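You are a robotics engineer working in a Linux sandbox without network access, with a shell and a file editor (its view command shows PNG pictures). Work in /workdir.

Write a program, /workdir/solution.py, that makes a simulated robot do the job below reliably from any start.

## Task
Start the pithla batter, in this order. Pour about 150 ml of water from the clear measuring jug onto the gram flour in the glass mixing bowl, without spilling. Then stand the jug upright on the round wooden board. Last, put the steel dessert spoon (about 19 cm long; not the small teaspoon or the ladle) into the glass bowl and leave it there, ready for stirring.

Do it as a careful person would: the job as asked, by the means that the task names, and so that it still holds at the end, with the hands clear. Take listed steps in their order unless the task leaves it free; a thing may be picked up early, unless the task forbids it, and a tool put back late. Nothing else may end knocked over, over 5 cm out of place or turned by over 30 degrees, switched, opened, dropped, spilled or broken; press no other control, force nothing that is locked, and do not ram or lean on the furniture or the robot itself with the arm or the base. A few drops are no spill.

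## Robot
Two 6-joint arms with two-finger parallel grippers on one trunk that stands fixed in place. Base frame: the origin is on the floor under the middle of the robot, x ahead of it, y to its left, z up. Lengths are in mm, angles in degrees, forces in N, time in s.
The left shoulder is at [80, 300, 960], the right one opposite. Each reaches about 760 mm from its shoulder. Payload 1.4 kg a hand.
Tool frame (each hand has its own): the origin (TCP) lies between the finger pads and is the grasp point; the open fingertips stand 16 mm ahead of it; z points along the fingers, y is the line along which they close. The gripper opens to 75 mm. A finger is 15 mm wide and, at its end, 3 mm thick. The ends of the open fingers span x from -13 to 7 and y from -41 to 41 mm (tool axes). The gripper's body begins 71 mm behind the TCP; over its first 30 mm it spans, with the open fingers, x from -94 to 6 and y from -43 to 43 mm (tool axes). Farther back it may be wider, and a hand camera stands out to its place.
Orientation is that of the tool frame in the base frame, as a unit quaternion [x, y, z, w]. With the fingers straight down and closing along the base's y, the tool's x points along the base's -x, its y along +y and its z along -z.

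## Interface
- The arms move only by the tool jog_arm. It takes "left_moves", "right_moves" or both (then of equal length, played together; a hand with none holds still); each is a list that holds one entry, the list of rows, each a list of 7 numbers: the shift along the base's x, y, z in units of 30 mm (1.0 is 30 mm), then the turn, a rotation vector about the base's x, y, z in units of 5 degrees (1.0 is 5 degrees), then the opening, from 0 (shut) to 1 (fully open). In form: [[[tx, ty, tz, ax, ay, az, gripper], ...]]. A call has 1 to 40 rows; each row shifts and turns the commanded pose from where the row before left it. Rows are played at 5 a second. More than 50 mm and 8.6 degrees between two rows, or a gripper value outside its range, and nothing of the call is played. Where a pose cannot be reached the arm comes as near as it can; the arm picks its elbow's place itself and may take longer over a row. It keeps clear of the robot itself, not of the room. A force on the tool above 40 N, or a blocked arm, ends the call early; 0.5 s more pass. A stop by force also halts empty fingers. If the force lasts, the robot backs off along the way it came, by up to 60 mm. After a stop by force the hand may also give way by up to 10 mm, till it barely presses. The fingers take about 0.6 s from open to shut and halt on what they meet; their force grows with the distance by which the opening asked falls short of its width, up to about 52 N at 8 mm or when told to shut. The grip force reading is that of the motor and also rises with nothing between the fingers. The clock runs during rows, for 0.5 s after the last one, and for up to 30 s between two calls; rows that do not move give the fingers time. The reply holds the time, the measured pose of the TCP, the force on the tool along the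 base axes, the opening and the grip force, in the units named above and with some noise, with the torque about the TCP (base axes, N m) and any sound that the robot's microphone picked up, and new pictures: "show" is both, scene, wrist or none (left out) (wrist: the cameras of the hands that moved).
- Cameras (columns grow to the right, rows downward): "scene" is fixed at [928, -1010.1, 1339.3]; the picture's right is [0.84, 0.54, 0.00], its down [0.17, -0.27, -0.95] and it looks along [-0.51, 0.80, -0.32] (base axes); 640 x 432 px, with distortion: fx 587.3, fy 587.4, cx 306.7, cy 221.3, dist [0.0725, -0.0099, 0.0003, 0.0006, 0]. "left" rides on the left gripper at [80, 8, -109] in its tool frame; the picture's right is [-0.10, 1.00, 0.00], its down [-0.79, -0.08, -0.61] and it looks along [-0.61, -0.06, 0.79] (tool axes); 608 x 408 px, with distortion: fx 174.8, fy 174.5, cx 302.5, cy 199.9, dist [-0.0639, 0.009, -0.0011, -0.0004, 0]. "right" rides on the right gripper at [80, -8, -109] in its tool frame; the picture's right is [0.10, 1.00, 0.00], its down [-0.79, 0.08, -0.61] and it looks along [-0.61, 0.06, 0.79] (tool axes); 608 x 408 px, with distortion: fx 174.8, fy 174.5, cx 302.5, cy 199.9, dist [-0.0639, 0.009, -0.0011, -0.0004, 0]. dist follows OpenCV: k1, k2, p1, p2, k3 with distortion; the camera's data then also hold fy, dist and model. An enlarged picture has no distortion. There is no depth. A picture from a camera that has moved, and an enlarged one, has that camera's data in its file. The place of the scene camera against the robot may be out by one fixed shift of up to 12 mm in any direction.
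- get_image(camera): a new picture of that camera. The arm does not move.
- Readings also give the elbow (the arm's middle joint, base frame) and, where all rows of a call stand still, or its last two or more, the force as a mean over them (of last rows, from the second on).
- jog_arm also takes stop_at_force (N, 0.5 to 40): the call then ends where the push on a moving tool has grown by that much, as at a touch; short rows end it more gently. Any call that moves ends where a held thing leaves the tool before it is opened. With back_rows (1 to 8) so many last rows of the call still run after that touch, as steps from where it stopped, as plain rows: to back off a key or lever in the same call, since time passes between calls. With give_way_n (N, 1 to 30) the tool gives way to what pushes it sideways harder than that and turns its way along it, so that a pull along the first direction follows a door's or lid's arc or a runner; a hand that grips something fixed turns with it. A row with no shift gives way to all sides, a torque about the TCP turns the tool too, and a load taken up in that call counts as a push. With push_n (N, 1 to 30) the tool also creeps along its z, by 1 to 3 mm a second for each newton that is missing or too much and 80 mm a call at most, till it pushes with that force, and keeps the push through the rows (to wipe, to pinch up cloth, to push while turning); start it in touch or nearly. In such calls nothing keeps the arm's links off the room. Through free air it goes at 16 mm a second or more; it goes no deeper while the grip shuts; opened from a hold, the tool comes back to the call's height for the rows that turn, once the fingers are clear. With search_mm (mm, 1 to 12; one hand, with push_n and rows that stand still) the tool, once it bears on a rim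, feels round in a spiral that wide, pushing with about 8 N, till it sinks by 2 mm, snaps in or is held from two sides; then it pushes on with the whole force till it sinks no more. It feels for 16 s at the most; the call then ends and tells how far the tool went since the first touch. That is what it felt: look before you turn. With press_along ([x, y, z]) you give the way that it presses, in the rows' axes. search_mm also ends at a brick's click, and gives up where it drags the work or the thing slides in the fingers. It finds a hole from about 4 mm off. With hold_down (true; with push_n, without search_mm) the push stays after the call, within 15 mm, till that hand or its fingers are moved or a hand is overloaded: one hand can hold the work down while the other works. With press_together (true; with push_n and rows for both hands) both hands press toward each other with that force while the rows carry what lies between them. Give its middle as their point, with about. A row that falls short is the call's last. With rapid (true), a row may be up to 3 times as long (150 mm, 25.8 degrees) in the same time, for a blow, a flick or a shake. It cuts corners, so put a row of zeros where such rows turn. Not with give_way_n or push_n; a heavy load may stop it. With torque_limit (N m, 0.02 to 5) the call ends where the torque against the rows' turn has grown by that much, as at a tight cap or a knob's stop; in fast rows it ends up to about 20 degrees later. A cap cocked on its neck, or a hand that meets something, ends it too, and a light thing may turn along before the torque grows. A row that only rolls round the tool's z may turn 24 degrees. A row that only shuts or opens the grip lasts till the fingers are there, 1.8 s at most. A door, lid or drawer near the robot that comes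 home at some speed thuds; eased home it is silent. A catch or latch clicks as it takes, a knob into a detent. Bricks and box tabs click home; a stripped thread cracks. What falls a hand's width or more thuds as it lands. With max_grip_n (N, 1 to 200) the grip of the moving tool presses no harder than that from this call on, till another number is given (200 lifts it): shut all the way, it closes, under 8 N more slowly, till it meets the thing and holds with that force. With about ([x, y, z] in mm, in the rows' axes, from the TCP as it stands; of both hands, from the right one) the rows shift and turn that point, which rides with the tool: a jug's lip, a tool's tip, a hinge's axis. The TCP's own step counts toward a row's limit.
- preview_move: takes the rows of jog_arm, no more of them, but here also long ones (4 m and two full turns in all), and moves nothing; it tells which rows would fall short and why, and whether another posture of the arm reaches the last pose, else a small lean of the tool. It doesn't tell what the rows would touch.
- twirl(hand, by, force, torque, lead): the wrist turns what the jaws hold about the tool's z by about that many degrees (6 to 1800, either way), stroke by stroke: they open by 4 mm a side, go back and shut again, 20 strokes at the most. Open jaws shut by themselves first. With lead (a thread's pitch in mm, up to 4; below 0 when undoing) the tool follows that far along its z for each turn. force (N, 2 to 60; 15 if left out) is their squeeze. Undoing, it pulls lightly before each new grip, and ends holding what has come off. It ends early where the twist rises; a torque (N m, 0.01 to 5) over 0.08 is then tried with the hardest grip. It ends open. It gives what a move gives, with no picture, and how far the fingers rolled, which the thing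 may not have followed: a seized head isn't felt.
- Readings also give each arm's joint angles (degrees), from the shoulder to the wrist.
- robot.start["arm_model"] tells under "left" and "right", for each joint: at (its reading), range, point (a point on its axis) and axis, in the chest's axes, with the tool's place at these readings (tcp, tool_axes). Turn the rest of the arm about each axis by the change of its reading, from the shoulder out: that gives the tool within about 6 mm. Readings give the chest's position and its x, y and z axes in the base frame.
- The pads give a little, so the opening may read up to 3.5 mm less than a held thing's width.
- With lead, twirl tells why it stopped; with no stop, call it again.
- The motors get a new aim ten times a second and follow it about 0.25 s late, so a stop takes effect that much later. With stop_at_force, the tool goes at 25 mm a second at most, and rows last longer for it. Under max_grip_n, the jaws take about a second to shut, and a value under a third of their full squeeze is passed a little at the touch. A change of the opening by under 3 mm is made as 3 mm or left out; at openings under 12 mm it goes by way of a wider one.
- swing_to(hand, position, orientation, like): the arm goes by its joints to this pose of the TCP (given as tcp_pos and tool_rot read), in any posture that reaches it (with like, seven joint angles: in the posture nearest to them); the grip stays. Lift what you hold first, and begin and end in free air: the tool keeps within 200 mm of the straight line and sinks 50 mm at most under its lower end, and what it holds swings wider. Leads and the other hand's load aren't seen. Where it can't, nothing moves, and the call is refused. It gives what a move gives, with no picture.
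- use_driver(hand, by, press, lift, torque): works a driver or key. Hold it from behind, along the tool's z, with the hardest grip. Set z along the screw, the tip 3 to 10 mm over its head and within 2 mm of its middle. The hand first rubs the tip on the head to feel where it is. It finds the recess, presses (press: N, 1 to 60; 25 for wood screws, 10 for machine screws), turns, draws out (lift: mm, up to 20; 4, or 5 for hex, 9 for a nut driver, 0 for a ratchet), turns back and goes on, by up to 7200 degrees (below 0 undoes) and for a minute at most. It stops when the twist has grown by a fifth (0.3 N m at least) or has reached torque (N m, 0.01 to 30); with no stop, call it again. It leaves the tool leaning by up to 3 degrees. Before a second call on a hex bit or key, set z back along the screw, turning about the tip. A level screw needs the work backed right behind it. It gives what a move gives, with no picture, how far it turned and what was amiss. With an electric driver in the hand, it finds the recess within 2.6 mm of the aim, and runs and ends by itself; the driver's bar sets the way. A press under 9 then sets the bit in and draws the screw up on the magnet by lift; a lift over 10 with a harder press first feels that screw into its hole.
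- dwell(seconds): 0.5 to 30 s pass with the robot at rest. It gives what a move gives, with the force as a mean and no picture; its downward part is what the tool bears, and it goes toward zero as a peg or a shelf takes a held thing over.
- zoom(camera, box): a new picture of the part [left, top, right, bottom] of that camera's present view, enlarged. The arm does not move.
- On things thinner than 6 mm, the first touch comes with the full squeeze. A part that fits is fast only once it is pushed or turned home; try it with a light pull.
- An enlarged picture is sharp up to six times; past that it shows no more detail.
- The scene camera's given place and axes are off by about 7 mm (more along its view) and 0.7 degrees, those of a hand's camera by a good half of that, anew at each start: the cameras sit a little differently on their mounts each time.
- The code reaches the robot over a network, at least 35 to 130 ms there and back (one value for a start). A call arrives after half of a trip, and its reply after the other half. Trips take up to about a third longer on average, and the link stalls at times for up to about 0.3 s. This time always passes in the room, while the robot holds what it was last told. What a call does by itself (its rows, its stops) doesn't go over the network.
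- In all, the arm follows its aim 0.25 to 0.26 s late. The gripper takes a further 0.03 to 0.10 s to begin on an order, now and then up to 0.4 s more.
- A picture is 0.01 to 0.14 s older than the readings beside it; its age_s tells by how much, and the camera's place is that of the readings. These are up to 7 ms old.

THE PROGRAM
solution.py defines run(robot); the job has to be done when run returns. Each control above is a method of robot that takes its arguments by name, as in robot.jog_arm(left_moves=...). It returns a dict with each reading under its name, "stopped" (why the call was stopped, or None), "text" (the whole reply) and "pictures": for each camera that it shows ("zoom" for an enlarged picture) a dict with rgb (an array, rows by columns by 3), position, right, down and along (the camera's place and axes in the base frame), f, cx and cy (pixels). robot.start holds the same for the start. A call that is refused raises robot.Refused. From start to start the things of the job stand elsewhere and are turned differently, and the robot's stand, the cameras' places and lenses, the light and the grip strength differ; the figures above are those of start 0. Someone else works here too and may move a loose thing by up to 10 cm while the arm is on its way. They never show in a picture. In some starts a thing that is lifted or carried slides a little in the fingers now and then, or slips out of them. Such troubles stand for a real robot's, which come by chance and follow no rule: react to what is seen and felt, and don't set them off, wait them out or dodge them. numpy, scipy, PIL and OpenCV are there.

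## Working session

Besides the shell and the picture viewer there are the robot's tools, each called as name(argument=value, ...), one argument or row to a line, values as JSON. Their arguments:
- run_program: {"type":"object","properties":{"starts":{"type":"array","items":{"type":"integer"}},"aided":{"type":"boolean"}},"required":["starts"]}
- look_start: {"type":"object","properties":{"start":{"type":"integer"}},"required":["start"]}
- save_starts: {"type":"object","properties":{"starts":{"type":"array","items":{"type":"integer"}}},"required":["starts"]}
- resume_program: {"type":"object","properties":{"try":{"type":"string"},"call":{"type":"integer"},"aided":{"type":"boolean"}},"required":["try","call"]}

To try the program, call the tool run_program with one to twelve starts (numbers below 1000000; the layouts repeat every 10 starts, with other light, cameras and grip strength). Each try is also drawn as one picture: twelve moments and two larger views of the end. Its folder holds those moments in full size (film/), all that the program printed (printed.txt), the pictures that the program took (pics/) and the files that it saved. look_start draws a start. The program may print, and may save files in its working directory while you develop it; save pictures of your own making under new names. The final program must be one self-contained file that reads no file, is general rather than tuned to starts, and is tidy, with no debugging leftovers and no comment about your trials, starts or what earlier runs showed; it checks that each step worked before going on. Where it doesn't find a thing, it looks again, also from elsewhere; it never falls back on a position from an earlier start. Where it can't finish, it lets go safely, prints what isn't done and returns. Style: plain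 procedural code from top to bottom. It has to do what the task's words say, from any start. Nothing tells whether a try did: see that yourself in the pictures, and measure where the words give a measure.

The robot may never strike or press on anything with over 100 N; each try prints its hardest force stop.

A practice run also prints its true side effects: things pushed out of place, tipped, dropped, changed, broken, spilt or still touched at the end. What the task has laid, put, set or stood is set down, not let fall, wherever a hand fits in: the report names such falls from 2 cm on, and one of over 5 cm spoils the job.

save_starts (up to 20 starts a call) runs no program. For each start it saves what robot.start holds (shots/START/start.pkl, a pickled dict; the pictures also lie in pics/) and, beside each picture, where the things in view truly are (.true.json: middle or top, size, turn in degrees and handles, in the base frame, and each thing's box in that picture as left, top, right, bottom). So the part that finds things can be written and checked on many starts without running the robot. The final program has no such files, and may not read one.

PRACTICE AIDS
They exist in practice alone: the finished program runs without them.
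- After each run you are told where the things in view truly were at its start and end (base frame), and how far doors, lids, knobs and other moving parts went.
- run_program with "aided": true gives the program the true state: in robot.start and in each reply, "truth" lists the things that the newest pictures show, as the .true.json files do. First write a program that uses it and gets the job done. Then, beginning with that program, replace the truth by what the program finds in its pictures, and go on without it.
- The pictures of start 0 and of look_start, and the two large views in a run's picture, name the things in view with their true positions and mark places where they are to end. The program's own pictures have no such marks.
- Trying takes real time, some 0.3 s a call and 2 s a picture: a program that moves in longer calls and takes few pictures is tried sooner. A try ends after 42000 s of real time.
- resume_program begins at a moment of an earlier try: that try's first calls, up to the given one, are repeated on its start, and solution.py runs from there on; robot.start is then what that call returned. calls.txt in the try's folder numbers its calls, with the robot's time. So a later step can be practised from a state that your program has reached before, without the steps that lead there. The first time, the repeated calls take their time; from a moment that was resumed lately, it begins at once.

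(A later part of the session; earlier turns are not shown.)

```bash
cd /workdir && ls dev && wc -l dev/p*.py && cat dev/build.sh && cat dev/wrap.py && cat solution.py
```

```text
__pycache__
build.sh
count
ds.py
feas.py
feas2.py
feas3.py
fitjug0.py
fitjug1.py
fitspoon.py
h.pkl
kin.py
last.sh
lib.py
main.py
manh.py
mont.py
p0_base.py
p1_see.py
p2_arm.py
p3_find.py
p4_jug.py
p5_spoon.py
p6_run.py
pic.py
rd.py
rl.py
see.py
see_old.py
spy.py
t_bowl0.py
t_find.py
t_fl.py
t_gw.py
t_hand.py
t_in.py
t_jug.py
t_kin.py
t_off.py
t_plan.py
t_plan2.py
t_pour.py
t_pour2.py
t_shape.py
t_sl.py
t_sp.py
t_w.py
t_w2.py
t_x.py
t_yaw.py
t_yaw2.py
t_yw.py
tv.py
w.pkl
wrap.py
yaw.pkl
  114 dev/p0_base.py
  218 dev/p1_see.py
  153 dev/p2_arm.py
  202 dev/p3_find.py
  263 dev/p4_jug.py
  131 dev/p5_spoon.py
   39 dev/p6_run.py
    9 dev/pic.py
 1129 total
cd /workdir/dev; cat p0_base.py p1_see.py p2_arm.py $(ls p3_*.py p4_*.py p5_*.py p6_*.py 2>/dev/null) > main.py; python3 -c "import main"
"""development wrapper: logs selected functions of main against the truth"""
import sys,importlib.util,os,shutil,traceback
import numpy as np
from spy import *
def go(robot,entry=None):
    shutil.copy('/workdir/dev/main.py','main_used.py')
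    import main as M
    R=Spy(robot);last={}
    NAMES={'jug':'measuring jug','bowl':'glass mixing bowl','board':'round rolling board','spoon':'spoon'}
    def now(): return '%3d %5.1f'%(R.n,next((c[2]['time'] for c in R.calls[::-1] if 'time' in c[2]),0))
    def tp(name):
        t=R.truth.get(NAMES[name])
        if not t: return None
        p=M.shift([*t['centre'][:2],850])@M.about('z',t['yaw'])
        return p@M.shift([{'jug':-13.5,'spoon':63}.get(name,0),0,0])
    def vs(name,p):
        t=tp(name);s='(%.0f,%.0f,%.0f)%.0f'%(*p[:3,3],M.azimuth(p[:3,0]))
        return s if t is None else s+' d(%.0f,%.0f)%.0f'%(*(p-t)[:2,3],(M.azimuth(p[:3,0])-M.azimuth(t[:3,0])+180)%360-180 if name in('jug','spoon') else 0)
    def hook(name,after=None,before=None):
        f=getattr(M,name)
        def g(*a,**k):
            if before: before(*a,**k)
            r=f(*a,**k)
            if after: after(r,*a,**k)
            return r
        setattr(M,name,g)
    sc=[]
    for n in ('board_in','bowl_in','jug_in','spoon_in'): hook(n,lambda r,*a:sc.append('%.2f'%r[1]))
    hook('turned_jug',lambda r,v,p,t:len(t)>50 and sc.append('lead%.2f'%r[1]))
    hook('spot',lambda r,arm,name,*a:log(now(),'spot',arm['side'][0],name,' '.join(sc),None if r is None else vs(name,r)),lambda *a:sc.clear())
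    hook('follow_jug',lambda r,*a:last.update(m=r[1]))
    def jugseen(r,arm,exp,lean):
        t=R.truth.get(NAMES['jug'])
        if exp is not None: log(now(),'see_jug %.2f'%last['m'],vs('jug',r[0]))
    hook('see_jug',jugseen)
    def held(r,arm):
        t=R.truth.get(NAMES['jug']);G=arm['grasp'];j=r[0]
        log(now(),'held %.2f tilt %.1f'%(last['m'],M.tilt_of(j)),'(%s)'%t['tilt'] if t else '','G r%.0f a%.0f z%.0f'%(np.hypot(*G[:2,3]),M.azimuth(G[:3,3]),G[2,3]),'az%.0f p%.0f'%(M.azimuth(G[:3,2]),-np.degrees(np.arcsin(G[2,2]))),'tip',M.carry_points(j,M.SPOUT).round(),('dc %s'%(M.carry_points(j,[13.5,0,72])-t['centre']).round()) if t else '')
    hook('held_jug',held)
    hook('water_in',lambda r,*a:log('   WATER %.0f'%r))
    hook('tip_jug',lambda r,arm,w,th,f,l:log(now(),'TIPPED first %.1f last %.1f reached %.1f'%(f,l,r)))
    hook('pick_jug',None,lambda arm,j,g:log(now(),'PICK',arm['side'],'az %.0f'%M.azimuth((j@g)[:3,2]),'room %.0f'%M.room_at(arm,j@g)))
    hook('set_jug_down',None,lambda arm,s:log(now(),'SET',arm['side'],s[:3,3].round(),'%.0f'%M.azimuth(s[:3,0])))
    hook('grip',lambda r,arm,o:o==0 and log(now(),'grip %.1f'%r))
    hook('touch_down',lambda r,arm,*a:log(now(),'touch',r,'from %.0f to %.0f'%(last['z'],M.hand_pose(arm)[2,3]),'thing z %.0f'%(M.hand_pose(arm)@np.linalg.inv(arm['grasp']))[2,3] if arm['held'] else '',M.reading(arm,'ft_force')),lambda arm,*a:last.update(z=M.hand_pose(arm)[2,3]))
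    hook('see_spoon',lambda r,arm,e,f:log(now(),'see_spoon %.2f'%r[1],vs('spoon',r[0]),'slope %.0f'%np.degrees(np.arcsin(-r[0][2,0]))))
    hook('pick_spoon',None,lambda arm,s,g:log(now(),'PICK spoon',arm['side'],g[:3,3].round(),g[:3,2].round(2).tolist(),'room %.0f'%M.room_at(arm,s@g)))
    def settled(r,arm,pose,*a):
        o,w=M.difference(M.hand_pose(arm),pose)
        if np.linalg.norm(o)>8 or np.linalg.norm(w)>2.5: log('   unsettled',o,w)
    hook('settle',settled)
    M.print=lambda *a:(log(now(),'PRINT',*a),print(*a))
    seen={}
    note=R.note
    def note2(r):
        note(r)
        for n in ('bowl','board','spoon','jug'):
            t=R.truth.get(NAMES[n])
            if t:
                if n in seen and np.linalg.norm(np.subtract(seen[n],t['centre']))>8 and not any(isinstance(a,dict) and a['held']==n for a in last.get('arms',[])) and abs(t['centre'][2]-seen[n][2])<3: log(now(),'MOVED',n,seen[n],t['centre'])
                seen[n]=t['centre']
    R.note=note2
    hook('new_arm',lambda r,*a:last.setdefault('arms',[]).append(r))
    try: (entry or M.run)(R)
    finally: R.save()
import sys; sys.path.insert(0,'/workdir/dev')
import wrap
def run(robot): wrap.go(robot)
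```

```bash
cd /workdir && cat dev/p0*.py dev/p1*.py
```

```text
import itertools

import cv2
import numpy as np
from scipy.spatial.transform import Rotation

UP = np.array([0.0, 0.0, 1.0])
COUNTER = 850.0
JUG_RIM, JUG_FLOOR = 144.0, 3.9
BOWL_RADIUS = 92.0
BOARD_TOP, BOARD_RADIUS = 22.0, 115.0
TICKS = (20.2, 36.0, 51.1, 65.9, 79.7, 93.2, 106.2, 119.0)  # heights of the scale's marks, 125 ml apart
SPOUT = np.array([-71.0, 0.0, JUG_RIM])
KEPT = (82, 146, 256, 363, 483, 595, 800)  # the millilitres that stay in the jug at these tilts
KEPT_TILT = (70.4, 66.5, 61.3, 56.5, 51.4, 46.4, 36.0)
ML_PER_DEGREE = 24.5  # of the tilt as the arm reads it
WANTED, ENOUGH = 150.0, 141.0
CARRY = 95.0
UPPER_ARM, FOREARM, WRIST, HAND, HAND_OFFSET, ELBOW_ZERO = 264.0, 252.2, 73.8, 166.6, 43.2, 13.76
JOINT_LOW = np.array([-148, -88, 2, -88, 2, -118.0])
JOINT_HIGH = np.array([173, 118, 175, 88, 178, 118.0])


# Geometry. A pose is a 4 x 4 matrix, or an array of them.

def unit(v):
    return v / np.linalg.norm(v, axis=-1, keepdims=True)


def shift(offset):
    offset = np.asarray(offset, float)
    pose = np.tile(np.eye(4), offset.shape[:-1] + (1, 1))
    pose[..., :3, 3] = offset
    return pose


def turn(vector):
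    """The rotation by a rotation vector in degrees."""
    vector = np.asarray(vector, float)
    pose = np.tile(np.eye(4), vector.shape[:-1] + (1, 1))
    pose[..., :3, :3] = Rotation.from_rotvec(np.radians(vector).reshape(-1, 3)).as_matrix().reshape(vector.shape + (3,))
    return pose


def about(axis, degrees):
    return turn(np.multiply.outer(degrees, np.eye(3)["xyz".index(axis)]))


def place_of(pose):
    return pose[..., :3, 3]


def carry_points(pose, points):
    return np.asarray(points, float) @ pose[:3, :3].T + place_of(pose)


def flat_distance(points, point):
    return np.linalg.norm((points - point)[..., :2], axis=-1)


def azimuth(vector):
    return np.degrees(np.arctan2(vector[..., 1], vector[..., 0]))


def heading(degrees):
    return about("z", degrees)[..., :3, 0]


def pointing(bearing, pitch):
    """The attitude of a hand whose fingers point toward a bearing, pitched below the horizontal."""
    return about("z", bearing) @ about("y", 90.0 + pitch)


def difference(start, end):
    """The shift and the rotation vector in degrees that lead from one pose to another."""
    return place_of(end) - place_of(start), np.degrees(Rotation.from_matrix(end[:3, :3] @ start[:3, :3].T).as_rotvec())


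def stepped(pose, offset, rotation):
    return shift(place_of(pose) + offset) @ turn(rotation) @ shift(-place_of(pose)) @ pose


def straight(start, end, step=25.0, step_turn=5.0):
    offset, rotation = difference(start, end)
    count = int(max(np.linalg.norm(offset) / step, np.linalg.norm(rotation) / step_turn)) + 1
    share = np.arange(1, count + 1)[:, None] / count
    return stepped(start, share * offset, share * rotation)


def joints_for(arm, pose):
    """The joint angles for a pose of the hand, and how many degrees they keep from a limit (below 0: out of reach)."""
    sign, fingers = arm["sign"], pose[..., :3, 2]
    wrist = place_of(pose) - HAND_OFFSET * pose[..., :3, 0] - HAND * fingers - arm["shoulder"]
    bearing = azimuth(wrist)
    ahead, normal = heading(bearing), heading(bearing + 90)
    pitch = np.arctan2(-fingers[..., 2], (fingers * ahead).sum(-1))
    out, up = np.hypot(wrist[..., 0], wrist[..., 1]) - 20 - WRIST * np.cos(pitch), wrist[..., 2] + WRIST * np.sin(pitch)
    stretch = (out ** 2 + up ** 2 - UPPER_ARM ** 2 - FOREARM ** 2) / (2 * UPPER_ARM * FOREARM)
    bend = np.arccos(np.clip(stretch, -1, 1))
    lean = np.arctan2(out, up) - np.arctan2(FOREARM * np.sin(bend), UPPER_ARM + FOREARM * np.cos(bend))
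    unrolled = np.cross(normal, np.cos(pitch)[..., None] * ahead - np.sin(pitch)[..., None] * UP)
    roll = np.arctan2((pose[..., :3, 0] * np.cross(fingers, unrolled)).sum(-1), (pose[..., :3, 0] * unrolled).sum(-1))
    sideways = np.arcsin(np.clip((fingers * normal).sum(-1), -1, 1))
    joints = np.degrees(np.stack([-sign * np.radians(bearing), lean, bend, pitch - lean - bend, sign * sideways, -sign * roll], -1))
    joints += [0, 0, ELBOW_ZERO, 90 - ELBOW_ZERO, 90, 0]
    room = np.minimum(joints - JOINT_LOW, JOINT_HIGH - joints).min(-1)
    return joints, np.minimum(room, np.where(stretch < 1, 0.5 * np.degrees(bend), 100 * (1 - stretch)))


def pose_for(arm, joints):
    sign, (swing, lean, elbow, wrist, sideways, roll) = arm["sign"], np.moveaxis(joints, -1, 0)
    return (shift(arm["shoulder"]) @ about("z", -sign * swing) @ shift([20, 0, 0]) @ about("y", lean) @ shift([0, 0, UPPER_ARM])
            @ about("y", elbow - ELBOW_ZERO) @ shift([0, 0, FOREARM]) @ about("y", wrist + ELBOW_ZERO) @ shift([0, 0, WRIST])
            @ about("x", -sign * (sideways - 90)) @ about("z", -sign * roll) @ shift([HAND_OFFSET, 0, HAND]))


# Pictures.

def room_turn(picture):
    """The rotation vector in radians that makes the straight edges in a wide picture level, square and plumb, and its weight matrix."""
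    focal, middle = 260.0, np.array([550.0, 360.0])
    lens = np.array([[picture["f"], 0, picture["cx"]], [0, picture["fy"], picture["cy"]], [0, 0, 1]])
    flat = np.array([[focal, 0, middle[0]], [0, focal, middle[1]], [0, 0, 1]])
    map_x, map_y = cv2.initUndistortRectifyMap(lens, np.array(picture["dist"], float), None, flat, (1100, 720), cv2.CV_32FC1)
    grey = cv2.cvtColor(np.ascontiguousarray(picture["rgb"]), cv2.COLOR_RGB2GRAY).astype(np.float32)
    grey = np.clip(255 * (grey / max(np.percentile(grey, 98), 1)) ** 0.7, 0, 255).astype(np.uint8)
    level = cv2.remap(grey, map_x, map_y, cv2.INTER_CUBIC, borderMode=cv2.BORDER_REPLICATE)
    lines = cv2.createLineSegmentDetector(cv2.LSD_REFINE_STD, 0.8, 0.6, 1.0).detect(level)[0]
    if lines is None:
        return np.zeros(3), np.zeros((3, 3))
    ends = np.concatenate([(lines.reshape(-1, 2, 2) - middle) / focal, np.ones((len(lines), 2, 1))], 2)
    mid = ends.mean(1)
    length = focal * np.linalg.norm(ends[:, 0] - ends[:, 1], axis=1)
    col, row = (mid[:, :2] * focal + middle).astype(int).clip(0, [1099, 719]).T
    height, width = grey.shape
    inside = (np.abs(map_x[row, col] - width / 2) < width / 2 - 4) & (np.abs(map_y[row, col] - height / 2) < height / 2 - 4)
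    on_gripper = (mid[:, 1] > -0.25) & (np.abs(mid[:, 0] - 0.03) < np.minimum(0.95, 0.67 + mid[:, 1]))
    keep = (length > 18) & inside & ~on_gripper
    axes = np.stack([picture["right"], picture["down"], picture["along"]])
    normal = unit(np.cross(ends[keep, 0], ends[keep, 1])) @ axes
    reach = np.sqrt(np.maximum(1 - (unit(mid[keep]) @ axes) ** 2, 0.05))
    length = length[keep]
    noise = np.radians(0.25) + 0.6 / length
    steps = np.radians(np.arange(-9, 9.1, 1.5))
    trials = np.stack(np.meshgrid(steps, steps, steps), -1).reshape(-1, 3)
    misfit = np.abs(np.einsum("kij,nj->kni", Rotation.from_rotvec(trials).as_matrix(), normal) / reach).min(2)
    votes = (np.exp(-0.5 * (misfit / (noise + np.radians(0.6))) ** 2) * length).sum(1)
    rotation = trials[np.argmax(votes * np.exp(-4 * (trials ** 2).sum(1)))]
    each, prior = np.arange(len(length)), np.eye(3) / np.radians(4) ** 2
    for slack in (0.8, 0.4, 0.2, 0, 0, 0):
        turned = normal @ Rotation.from_rotvec(rotation).as_matrix().T
        axis = np.abs(turned / reach).argmin(1)
        miss, spread = (turned / reach)[each, axis], noise + np.radians(slack)
        weight = 1 / spread ** 2 / (1 + (miss / spread) ** 2 / 2) ** 3
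        slope = np.cross(turned, np.eye(3)[axis]) / reach[each, axis][:, None]
        sureness = slope.T @ (slope * weight[:, None])
        rotation = rotation - np.linalg.solve(sureness + prior, slope.T @ (weight * miss) + prior @ rotation)
    return rotation, sureness


def make_view(picture, camera):
    """A picture with its camera's true pose, and the directions of its edges as doubled-angle vectors."""
    image = np.sqrt(cv2.GaussianBlur(picture["rgb"].astype(np.float32), (0, 0), 1.0) + 8)
    gx, gy = cv2.Sobel(image, cv2.CV_32F, 1, 0), cv2.Sobel(image, cv2.CV_32F, 0, 1)
    energy = (gx * gx + gy * gy).sum(2)
    edges = np.dstack([(gx * gx - gy * gy).sum(2), (2 * gx * gy).sum(2)]) / (energy + 3 * np.percentile(energy, 40) + 0.3)[..., None]
    return {"rgb": picture["rgb"], "edges": edges.astype(np.float32), "eye": place_of(camera), "axes": camera[:3, :3], "f": picture["f"],
            "fy": picture.get("fy", picture["f"]), "cx": picture["cx"], "cy": picture["cy"], "dist": picture.get("dist")}


def project(view, points):
    local = (points - view["eye"]) @ view["axes"]
    depth = np.maximum(local[..., 2], 1e-3)
    x, y = np.clip(local[..., 0] / depth, -3, 3), np.clip(local[..., 1] / depth, -3, 3)
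    if view["dist"] is not None:
        k1, k2, p1, p2, _ = view["dist"]
        r2 = x * x + y * y
        gain = 1 + k1 * r2 + k2 * r2 * r2
        x, y = x * gain + 2 * p1 * x * y + p2 * (r2 + 2 * x * x), y * gain + p1 * (r2 + 2 * y * y) + 2 * p2 * x * y
    return np.stack([view["f"] * x + view["cx"], view["fy"] * y + view["cy"]], -1)


def pixels_per_mm(view, point):
    return view["f"] / max((point - view["eye"]) @ view["axes"][:, 2], 1.0)


def sample(image, pixels):
    flat = pixels.reshape(-1, 2).astype(np.float32)
    padded = np.concatenate([flat, np.zeros((-len(flat) % 1024, 2), np.float32)]).reshape(-1, 1024, 2)
    values = cv2.remap(image, padded, None, cv2.INTER_LINEAR)
    return values.reshape((-1,) + image.shape[2:])[:len(flat)].reshape(pixels.shape[:-1] + image.shape[2:])


def blurred(image, sigma):
    return cv2.GaussianBlur(image, (0, 0), sigma) if sigma > 0.3 else image


def edge_match(edges, pixels, along):
    """How well (-1 to 1) the picture's edges at these pixels run in the given directions."""
    found = sample(edges, pixels)
    return found[..., 0] * (along[..., 1] ** 2 - along[..., 0] ** 2) - 2 * found[..., 1] * along[..., 0] * along[..., 1]


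def outline_match(view, points, tangents, edges=None):
    pixels = project(view, points)
    return edge_match(view["edges"] if edges is None else edges, pixels, unit(project(view, points + tangents) - pixels + 1e-9))


def place_outline(view, outline, pose):
    shape = outline((view["eye"] - place_of(pose)) @ pose[:3, :3])
    return carry_points(pose, shape[:, 0]), shape[:, 1] @ pose[:3, :3].T


def fit_outline(view, outline, pose, freedom, widths):
    """Draws an outline at a pose onto the picture's edges, by ever narrower searches; gives the new pose and how well it matches.
    Freedom is how far it may shift (mm) and turn (degrees) on each of its own axes."""
    spread, moved = np.array(freedom) + 1e-6, np.zeros(6)
    for width in widths:
        points, tangents = place_outline(view, outline, pose)
        centre = points.mean(0)
        pixels = project(view, points)
        along = unit(project(view, points + tangents) - pixels + 1e-9)
        normal = along[:, ::-1] * [-1, 1]
        frame = pose[:3, :3]
        pull = np.stack([((project(view, points + axis) - pixels) * normal).sum(1) for axis in frame.T], 1)
        slope = np.concatenate([pull, np.radians(np.cross((points - centre) @ frame, pull))], 1)
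        sigma = max(width * pixels_per_mm(view, centre), 1.2)
        offsets = np.linspace(-3.5, 3.5, 43) * sigma
        profile = np.maximum(edge_match(view["edges"], pixels[:, None] + offsets[:, None] * normal[:, None], along[:, None]), 0) ** 3
        step = np.zeros(6)
        for _ in range(6):
            support = profile * np.exp(-0.5 * ((offsets - (slope @ step)[:, None]) / sigma) ** 2)
            total = support.sum(1) + 1e-9
            weight = total / (total + 2.0) / sigma ** 2
            step = np.linalg.solve(slope.T @ (slope * weight[:, None]) + np.diag(spread ** -2),
                                   slope.T @ (weight * (support @ offsets) / total) - moved / spread ** 2)
        moved += step
        pose = shift(centre + frame @ step[:3]) @ turn(frame @ step[3:]) @ shift(-centre) @ pose
    return pose, outline_match(view, *place_outline(view, outline, pose)).mean()


# The shapes of the things, each in its own frame: points with their tangents, as seen from an eye.

def curve(points):
    return np.stack([points, unit(np.gradient(points, axis=-2))], -2)


def arc(radius, height, first=0.0, last=360.0, count=48):
    angle = np.radians(first + (last - first) * (np.arange(count) + 0.5) / count)
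    return curve(np.stack(np.broadcast_arrays(radius * np.cos(angle), radius * np.sin(angle), height), -1))


def jug_wall(height):
    return 50.5 + 0.059 * height


def jug_body(eye, count):
    """The jug's two sides and the near half of its foot. The jug's x points to its handle."""
    facing = azimuth(eye)
    half = np.degrees(np.arccos(min(jug_wall(eye[2]) / max(np.hypot(eye[0], eye[1]), 1), 0.95)))
    heights = np.linspace(6, 112, count)
    sides = [curve(np.outer(jug_wall(heights), heading(facing + side * half)) + np.outer(heights, UP)) for side in (-1, 1)]
    return np.concatenate(sides + [arc(49.5, 2.2, facing - half, facing + half, count + 4)])


def jug_rim():
    from_spout = np.abs(5 * np.arange(72) - 177.5)
    return arc(58.6 + 11.7 * np.exp(-(from_spout / 18.3) ** 2), JUG_RIM, count=72)


def jug_handle(eye):
    """The hook-shaped handle, a flat bar."""
    bend = [(64, 132.5), (71, 132.5), (79, 132.5), (86, 130), (92, 123.5), (95.7, 115.5)]
    spine = np.array([[x, 0, z] for x, z in bend + list(zip(np.linspace(95.7, 93, 10), np.linspace(105, 35, 10)))])
    along = unit(np.gradient(spine, axis=0))
    across = unit(np.cross(along, eye - spine))
    flat = np.cross(along, [0, 1, 0])
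    wide, thick = 11.0 * across[:, 1:2], 5.5 * (across * flat).sum(1, keepdims=True)
    offset = (wide * [0, 11.0, 0] + 5.5 * thick * flat) / np.hypot(wide, thick)
    angle = np.radians(np.linspace(20, 160, 5))[:, None]
    end = spine[-1] + offset[-1] * np.cos(angle) - 10 * UP * np.sin(angle)
    return np.concatenate([curve(spine + offset), curve(spine - offset), curve(end)])


def jug_ticks():
    return np.concatenate([arc(jug_wall(z), z, -111.5, -94 if k % 2 else -101.5, 5 if k % 2 else 3) for k, z in enumerate(TICKS)])


def jug_print():
    """Points on the red scale and its numbers."""
    numbers = [arc(jug_wall(z), z + rise, -91, -77.5, 3) for z in TICKS[1::2] for rise in (-1.5, 1.5)]
    return np.concatenate([jug_ticks()] + numbers)[:, 0]


def jug_round(eye):
    return np.concatenate([arc(58.6, JUG_RIM), jug_body(eye, 12)])


def jug_outline(eye):
    return np.concatenate([jug_rim(), jug_body(eye, 20), jug_handle(eye), jug_ticks()])


def water_line(level, up):
    """Where the water meets the wall if it stands at these levels on the jug's axis; up is the plumb line in the jug's frame."""
    slope = heading(3.75 * np.arange(96) + 1.875) @ up / up[2]
    height = (level[:, None] - 47.8 * slope) / (1 + 0.062 * slope)
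    return arc(47.8 + 0.062 * height, height, count=96)


def bowl_outline(eye):
    return np.concatenate([arc(91.0, 79.0), arc(79.5, 80.0)])


def board_outline(eye):
    facing = azimuth(eye)
    return np.concatenate([arc(113.5, 22.0, facing + 80, facing + 280, 36), arc(114.0, 2.0, facing - 70, facing + 70, 20)])


def spoon_outline(eye, face=1):
    """The dessert spoon, face up (1) or down (-1). Its frame lies under the middle of the scoop, with x pointing away from the handle."""
    side = np.array([[-157.5, -156, -152, -143, -128, -113, -98, -83, -68, -53, -41, -33, -27, -19, -9, 1, 11, 20, 27, 30.5, 31.5],
                     [0, 3.8, 6.1, 6, 5.9, 5.7, 5.1, 4.2, 3.5, 2.8, 2.6, 3.9, 8.8, 15.7, 19.5, 20.3, 18.1, 14.6, 9.8, 3.1, 0],
                     [4.6, 4.6, 4.6, 4.6, 5.1, 6.5, 8.6, 10.9, 13.1, 14.7, 15.4, 15.1, 14.1, 13, 12.3, 12.1, 12.3, 12.8, 13, 13, 13]]).T
    side[:, 2] = 9 + face * (side[:, 2] - 9)
    return np.concatenate([curve(side), curve(side * [1, -1, 1])])


def spoon_marks():
    """Pairs of a point on the spoon and a point on the counter next to it: eight along each side, then three at the ends."""
    along = ((-148, 0, 15), (-128, 0, 15), (-108, 0, 15), (-88, 0, 14), (-68, 0, 14), (-48, 0, 14), (-10, 9, 30), (10, 9, 28))
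    sides = [[(x, on * side), (x, off * side)] for side in (-1, 1) for x, on, off in along]
    return np.array(sides + [[(-148, 0), (-174, 0)], [(-148, 0), (-184, 0)], [(18, 0), (46, 0)]], float)
```

```bash
cd /workdir && cat dev/p2*.py dev/p3*.py
```

```text
# The arms. Poses are true ones unless they are called read.

def new_arm(robot, side):
    sign = 1 if side == "left" else -1
    return {"robot": robot, "side": side, "sign": sign, "reply": robot.start, "opening": 1.0, "held": None, "grasp": np.eye(4),
            "shoulder": np.array(robot.start["chest position"]) + [60, 300 * sign, 0], "eye": np.array([80, 8 * sign, -109.0]),
            "slack": np.zeros(4), "doubt": 9.0 * np.eye(4)}


def reading(arm, name):
    return np.array(arm["reply"][arm["side"] + "_" + name], float)


def grip_width(arm):
    return float(reading(arm, "grip_width"))


def read_pose(arm):
    return shift(reading(arm, "tcp_pos")) @ turn(Rotation.from_quat(reading(arm, "tool_rot")).as_rotvec(degrees=True))


def slack_axes(arm, pose):
    """The four axes about which the joints' slack turns the hand away from its reading."""
    normal, fingers = heading(90 - arm["sign"] * joints_for(arm, pose)[0][..., 0]), pose[..., :3, 2]
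    return np.stack(np.broadcast_arrays(UP, normal, unit(np.cross(normal, fingers)), fingers), -1)


def turn_about_eye(arm, pose, rotation):
    eye = place_of(pose @ shift(arm["eye"]))
    return shift(eye) @ turn(rotation) @ shift(-eye) @ pose


def hand_pose(arm):
    return turn_about_eye(arm, read_pose(arm), slack_axes(arm, read_pose(arm)) @ arm["slack"])


def as_read(arm, pose):
    """What the readings show when the hand is truly at this pose."""
    read = pose
    for _ in range(2):
        read = turn_about_eye(arm, pose, -slack_axes(arm, read) @ arm["slack"])
    return read


def room_at(arm, pose):
    return joints_for(arm, as_read(arm, pose))[1]


def play(arm, read_poses, still=0, **options):
    """Plays rows from the present reading through these read poses, then rows that stand still."""
    way = [read_pose(arm)]
    for pose in read_poses:
        way.extend(straight(way[-1], pose, 45, 8))
    steps = [difference(a, b) for a, b in zip(way, way[1:])] + [(np.zeros(3), np.zeros(3))] * still
    rows = [(offset / 30).tolist() + (rotation / 5).tolist() + [arm["opening"]] for offset, rotation in steps]
    for first in range(0, len(rows), 40):
        arm["reply"] = arm["robot"].jog_arm(**{arm["side"] + "_moves": [rows[first:first + 40]]}, **options)
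        if arm["held"] and grip_width(arm) < 0.7:
            lost, arm["held"] = arm["held"], None
            raise RuntimeError(f"the {lost} slipped out of the fingers")
        if arm["reply"]["stopped"]:
            raise RuntimeError(f"the {arm['side']} arm was stopped: {arm['reply']['stopped']}")


def move(arm, pose, step=25.0, step_turn=5.0):
    play(arm, straight(read_pose(arm), as_read(arm, pose), step, step_turn))


def swing(arm, pose, step=35.0, step_turn=7.0):
    """Goes to a pose by the joints, so that all of the way is in reach."""
    start, end = joints_for(arm, read_pose(arm))[0], joints_for(arm, as_read(arm, pose))[0]
    fine = pose_for(arm, start + np.linspace(0, 1, 21)[:, None] * (end - start))
    count = int(20 * np.max([np.linalg.norm(difference(a, b), axis=1) / [step, step_turn] for a, b in zip(fine, fine[1:])])) + 1
    play(arm, pose_for(arm, start + np.linspace(0, 1, count + 1)[1:, None] * (end - start)))


def settle(arm, pose, near, near_turn, most=50.0):
    """Corrects the soft arm's lag until the hand is at the pose; gives up rather than aim more than most beyond it."""
    added = np.zeros(3)
    for _ in range(6):
        offset, rotation = difference(hand_pose(arm), pose)
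        if np.linalg.norm(offset) < near and np.linalg.norm(rotation) < near_turn:
            return
        added += offset
        if np.linalg.norm(added) > most:
            raise RuntimeError(f"the {arm['side']} hand was held back")
        move(arm, pose, 10, 2.5)


def touch_down(arm, depth, press):
    """Lowers the hand, by depth at the most, until it has stood still while its aim sank by press. Gives whether it did."""
    heights, count = [read_pose(arm)[2, 3]], round(press / 3)
    while heights[0] - heights[-1] < depth and len(heights) < depth:
        play(arm, [shift(-3 * UP) @ read_pose(arm)])
        heights.append(read_pose(arm)[2, 3])
        if len(heights) > count + 2 and heights[-1 - count] - heights[-1] < 0.2 * press:
            return True
    return False


def grip(arm, opening):
    arm["opening"] = opening
    play(arm, [], still=4)
    return grip_width(arm)


def raised(arm, pose, height):
    """The pose lifted by this height, and drawn toward the robot as far as the arm's reach asks for."""
    pulls = np.arange(0, 151, 15.0)
    trials = shift(np.outer(pulls, [-1, 0, 0]) + height * UP) @ pose
    return trials[np.argmax(np.minimum(room_at(arm, trials), 14) - pulls / 100)]


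def home(arm):
    return shift([280, 280 * arm["sign"], 1150]) @ pointing(-10 * arm["sign"], 52)


def go_home(arm):
    pose = hand_pose(arm)
    if pose[2, 3] < 1040:
        move(arm, raised(arm, pose, 1060 - pose[2, 3]))
    arm["opening"] = 1.0
    swing(arm, home(arm))


def look(arm):
    """The hand camera's wide view. The straight lines of the room in it also renew the estimate of the joints' slack."""
    play(arm, [], still=1, show="wrist")
    picture = arm["reply"]["pictures"][arm["side"]]
    rotation, sureness = room_turn(picture)
    axes = slack_axes(arm, read_pose(arm))
    noise = np.linalg.inv(sureness * np.radians(1) ** 2 + 1e-3 * np.eye(3)) + 0.02 * np.eye(3)
    doubt = arm["doubt"] + 0.5 * np.eye(4)
    gain = doubt @ axes.T @ np.linalg.inv(axes @ doubt @ axes.T + noise)
    arm["slack"] = arm["slack"] + gain @ (np.degrees(rotation) - axes @ arm["slack"])
    arm["doubt"] = doubt - gain @ axes @ doubt
    camera = shift(picture["position"]) @ turn(axes @ arm["slack"])
    camera[:3, :3] = camera[:3, :3] @ np.stack([picture["right"], picture["down"], picture["along"]], 1)
    return make_view(picture, camera)


def enlarge(arm, view, points):
    """An enlarged view of the part of the wide view that shows these points."""
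    size, pixels = np.array(view["rgb"].shape[1::-1]), project(view, points)
    low, high = pixels.min(0).clip(0, size), pixels.max(0).clip(0, size)
    half = size / 2 * np.clip(((high - low + 12) / size).max(), 0.17, 1)
    middle = np.clip((low + high) / 2, half, size - half)
    box = np.concatenate([middle - half, middle + half]).round().astype(int).tolist()
    camera = shift(view["eye"])
    camera[:3, :3] = view["axes"]
    return make_view(arm["robot"].zoom(camera=arm["side"], box=box)["pictures"]["zoom"], camera)


# Finding the things. Each finder gives the best pose among some places on the counter, and how well it matches.

def places_in(view, middle, half_x, half_y, others):
    """A grid of places on the counter as far as the view shows them: on top of the board and off the bowl, if those are among the others."""
    x, y = np.meshgrid(np.arange(-half_x, half_x + 1, 4.0), np.arange(-half_y, half_y + 1, 4.0))
    places = np.stack([x.ravel() + middle[0], y.ravel() + middle[1], np.full(x.size, COUNTER)], 1)
    if "board" in others:
        places[flat_distance(places, others["board"]) < BOARD_RADIUS, 2] += BOARD_TOP
    if "bowl" in others:
        places = places[flat_distance(places, others["bowl"]) > 115]
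    pixels = project(view, places + 30 * UP)
    return places[((pixels > 0) & (pixels < view["rgb"].shape[1::-1])).all(1)]


def best_places(places, scores, count, apart):
    """The indices of the best places that lie some way apart."""
    chosen, scores = [], scores.copy()
    while len(chosen) < count and scores.max() > -np.inf:
        chosen.append(scores.argmax())
        scores[np.linalg.norm(places - places[chosen[-1]], axis=1) < apart] = -np.inf
    return chosen


def facing_eye(view, places):
    """For each place, the transposed frame whose x points to the camera."""
    return about("z", -azimuth(view["eye"] - places))[..., :3, :3]


def round_match(view, outline, places, blur):
    """How well a round thing's outline matches when it stands at each of the places."""
    middle, frames = places.mean(0), facing_eye(view, places)
    shape = outline(facing_eye(view, middle) @ (view["eye"] - middle))
    edges = blurred(view["edges"], blur * pixels_per_mm(view, middle))
    return outline_match(view, places[:, None] + shape[:, 0] @ frames, shape[:, 1] @ frames, edges).mean(1)


def contrast(view, image, places, inner, outer):
    """By what share the image is brighter at the inner points round each place than at the outer ones."""
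    frames = facing_eye(view, places)
    high, low = (sample(image, project(view, places[:, None] + points[:, 0] @ frames)).mean(1) for points in (inner, outer))
    return (high - low) / (high + low + 20)


def lightness(view):
    return blurred(view["rgb"].astype(np.float32).mean(2), 1.0)


def best_of(fits):
    return max(fits, key=lambda fit: fit[1])


def best_round(view, outline, places, scores, count, apart):
    trials = shift(places[best_places(places, scores, count, apart)])
    return best_of(fit_outline(view, outline, pose, (8, 8, 4, 0.3, 0.3, 0), (3, 2, 1.5, 1, 0.7)) for pose in trials)


def board_in(view, places):
    colour = blurred(view["rgb"].astype(np.float32), 1.0)
    wood = np.maximum(colour[..., 0] - colour[..., 2], 0)
    filled = np.minimum(contrast(view, wood, places, arc(95, BOARD_TOP, count=16), arc(150, 0, count=16)) / 0.4, 1)
    scores = round_match(view, board_outline, places, 2.0) + filled
    pose, match = best_round(view, board_outline, places, scores, 2, 10)
    return pose, match * filled[scores.argmax()]


def bowl_in(view, places):
    flour = contrast(view, lightness(view), places, arc(38, 22, 80, 280, 12), arc(70, 55, 110, 250, 12))
    filled = np.minimum(flour / 0.2, 1)
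    scores = round_match(view, bowl_outline, places, 2.0) + 0.5 * filled
    pose, match = best_round(view, bowl_outline, places, scores, 3, 6)
    return pose, match * filled[scores.argmax()]


def fit_spoon(view, pose, freedom, widths):
    return best_of(fit_outline(view, lambda eye: spoon_outline(eye, face), pose, freedom, widths) for face in (1, -1))


def spoon_in(view, places):
    """Starts from where a map of the counter is bright along the spoon's length and dark all round it."""
    corner, turns, scores = places.min(0), about("z", np.arange(0, 360, 3.0)), []
    x, y = np.meshgrid(*(np.arange(-190, size + 191, 2.0) for size in np.ptp(places, axis=0)[:2]), indexing="ij")
    light = sample(np.log(lightness(view) + 10), project(view, corner + np.dstack([x, y, np.full(x.shape, 10)])))
    light, (rows, cols) = cv2.dilate(light, np.ones((3, 3), np.uint8)), np.array(x.shape) - 190
    for way in turns:
        marks = np.rint(spoon_marks() @ way[:2, :2].T / 2).astype(int) + 95
        pairs = np.array([[light[i:i + rows:2, j:j + cols:2] for i, j in pair] for pair in marks])
        bright = np.clip((pairs[:, 0] - pairs[:, 1]) / 0.6, 0, 1)
        sides = np.minimum(bright[:8], bright[8:16])
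        scores.append(0.45 * sides[:6].mean(0) + 0.2 * sides[6:].mean(0) + 0.25 * bright[16:18].min(0) + 0.1 * bright[18])
    row, col, _ = np.rint((places - corner) / 4).astype(int).T
    scores, fits = np.array(scores)[:, row, col], []
    for k in best_places(places, scores.max(0), 4, 10):
        pose, match = fit_spoon(view, shift(places[k]) @ turns[scores[:, k].argmax()], (8, 8, 4, 5, 0.5, 4), (3, 2, 1.5, 1, 0.7))
        fits.append((pose, match * scores[:, k].max() ** 2))
    return best_of(fits)


def jug_in(view, places):
    """The jug by its round outline alone; the pose says nothing of its handle yet."""
    return best_round(view, jug_round, places, round_match(view, jug_round, places, 1.8), 6, 10)


def redness(view):
    """Thin red print, 0 to 1."""
    image = blurred(view["rgb"].astype(np.float32), 1.0)
    red = (image[..., 0] - image[..., 1] - np.abs(image[..., 1] - image[..., 2])) / (image.sum(2) + 60)
    return np.clip((np.minimum(red, cv2.morphologyEx(red, cv2.MORPH_TOPHAT, np.ones((11, 11), np.uint8))) - 0.008) / 0.03, 0, 1)


def turned_jug(view, pose, turns):
    """The jug turned by whichever of these angles its spout, handle and red scale speak for, and the lead over unlike angles."""
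    scale, fits, votes = pixels_per_mm(view, carry_points(pose, 70 * UP)), [], []
    edges = blurred(view["edges"], 0.5 * scale)
    red = blurred(cv2.dilate(redness(view), np.ones((max(int(4 * scale) | 1, 3), 3), np.uint8)), 0.7 * scale)
    for trial in pose @ about("z", turns):
        trial, _ = fit_outline(view, lambda eye: np.concatenate([jug_rim(), jug_body(eye, 10)]), trial, (3, 3, 3, 0.3, 0.3, 0), (1.5, 0.8))
        match = outline_match(view, *place_outline(view, lambda eye: np.concatenate([jug_rim(), jug_handle(eye)]), trial), edges)
        printed = sample(red, project(view, carry_points(trial, jug_print()))).mean()
        fits.append(trial)
        votes.append(2 * match[:72].mean() + 0.5 * match[31:41].mean() + match[72:].mean() + 2 * printed)
    best = np.argmax(votes)
    unlike = np.abs((turns - turns[best] + 180) % 360 - 180) > 25
    return fits[best], votes[best] - np.max(votes, where=unlike, initial=0)


def follow_jug(view, pose, lean):
    """The jug near where it is expected, and how well it matches; it may lean by about so many degrees from that."""
    pose, _ = fit_outline(view, jug_outline, pose, (8, 8, 6, lean, lean, 0), (6, 4, 3, 2, 1.5, 1))
    pose, _ = turned_jug(view, pose, np.arange(-15, 15.1, 1.5))
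    return fit_outline(view, jug_outline, pose, (3, 3, 3, lean / 2, lean / 2, 0), (2, 1.5, 1, 0.7, 0.5, 0.5))


def water_in(view, jug):
    """The millilitres in the upright jug, by the water line against the scale, in a list that is empty if the line doesn't show."""
    levels = np.arange(10, 110, 0.2)
    lines = water_line(levels, jug[2, :3])
    match = outline_match(view, carry_points(jug, lines[..., 0, :]), lines[..., 1, :] @ jug[:3, :3].T).mean(1)
    match = np.convolve(match, np.array([1, 2, 3, 4, 3, 2, 1]) / 16, "same")
    return [np.interp(levels[match.argmax()], (JUG_FLOOR,) + TICKS, 125 * np.arange(9))] if match.max() > 0.38 else []


def around(pose, radius, height):
    """Points on an upright cylinder round a thing."""
    return carry_points(pose, np.concatenate([arc(radius, 0.0, count=12), arc(radius, height, count=12)])[:, 0])


def spot(arm, name, middle, half_x, half_y, others, share=1.0):
    """Looks for a thing from where the hand is: guesses in the wide view, each checked in an enlarged one. Gives its pose or None.
    A share of the usual match will do where the thing may be partly hidden."""
    finder, enough, radius, height = {"board": (board_in, 0.7, 135, 22), "bowl": (bowl_in, 0.55, 115, 80),
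                                      "jug": (jug_in, 0.52, 115, 144), "spoon": (spoon_in, 0.72, 170, 15)}[name]
    wide, best = look(arm), (None, 0.0, None)
    places = places_in(wide, middle, half_x, half_y, others)
    for _ in range(3):
        if len(places) < 10 or best[1] > enough:
            break
        guess, _ = finder(wide, places)
        view = enlarge(arm, wide, around(guess, radius, height))
        near = places_in(view, place_of(guess), 20, 20, others)
        if len(near):
            best = best_of([best, finder(view, near) + (view,)])
        places = places[flat_distance(places, place_of(guess)) > 40]
    pose, match, view = best
    if match <= share * enough:
        return None
    pose, lead = turned_jug(view, pose, np.arange(0, 360, 4.0)) if name == "jug" else (pose, 1)
    return pose if lead > 0.3 else None


def viewpoint(arm, target, aside):
    """A pose from which the hand's camera looks down at a target, from so many degrees to the side of the shoulder."""
    bearing = azimuth(target - arm["shoulder"]) + aside
    eyes = target - np.outer(np.arange(380, 700, 20.0), pointing(bearing, 45)[:3, 2])
    eyes[:, 2] = np.minimum(eyes[:, 2], 1200)
    trials = shift(eyes) @ pointing(bearing, 58) @ shift(-arm["eye"])
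    room = np.where(arm["sign"] * trials[:, 1, 3] > -60, room_at(arm, trials), 0)
    return trials[np.argmax(room > 10)] if room.max() > 10 else home(arm)


def find(arms, name, others):
    """Searches the counter for a thing from the hands' home, then from other places. The hands end at home."""
    for across, aside in ((None, 0), (450, -25), (60, 0), (330, 0), (100, 25), (250, -45)):
        for arm in arms:
            if across is not None:
                swing(arm, viewpoint(arm, np.array([530, across * arm["sign"], COUNTER]), aside * arm["sign"]))
            pose = spot(arm, name, (540, 180 * arm["sign"]), 220, 580, others)
            if across is not None:
                go_home(arm)
            if pose is not None:
                return pose
    raise RuntimeError(f"the {name} was not found")


def has_moved(watcher, things, name):
    """Has a hand look whether the bowl or the board has been moved, and notes its new place."""
    seen = spot(watcher, name, things[name], 132, 132, {}, 0.7)
    moved = seen is not None and flat_distance(place_of(seen), things[name]) > 28
    if moved:
        things[name] = place_of(seen)
    return moved
```

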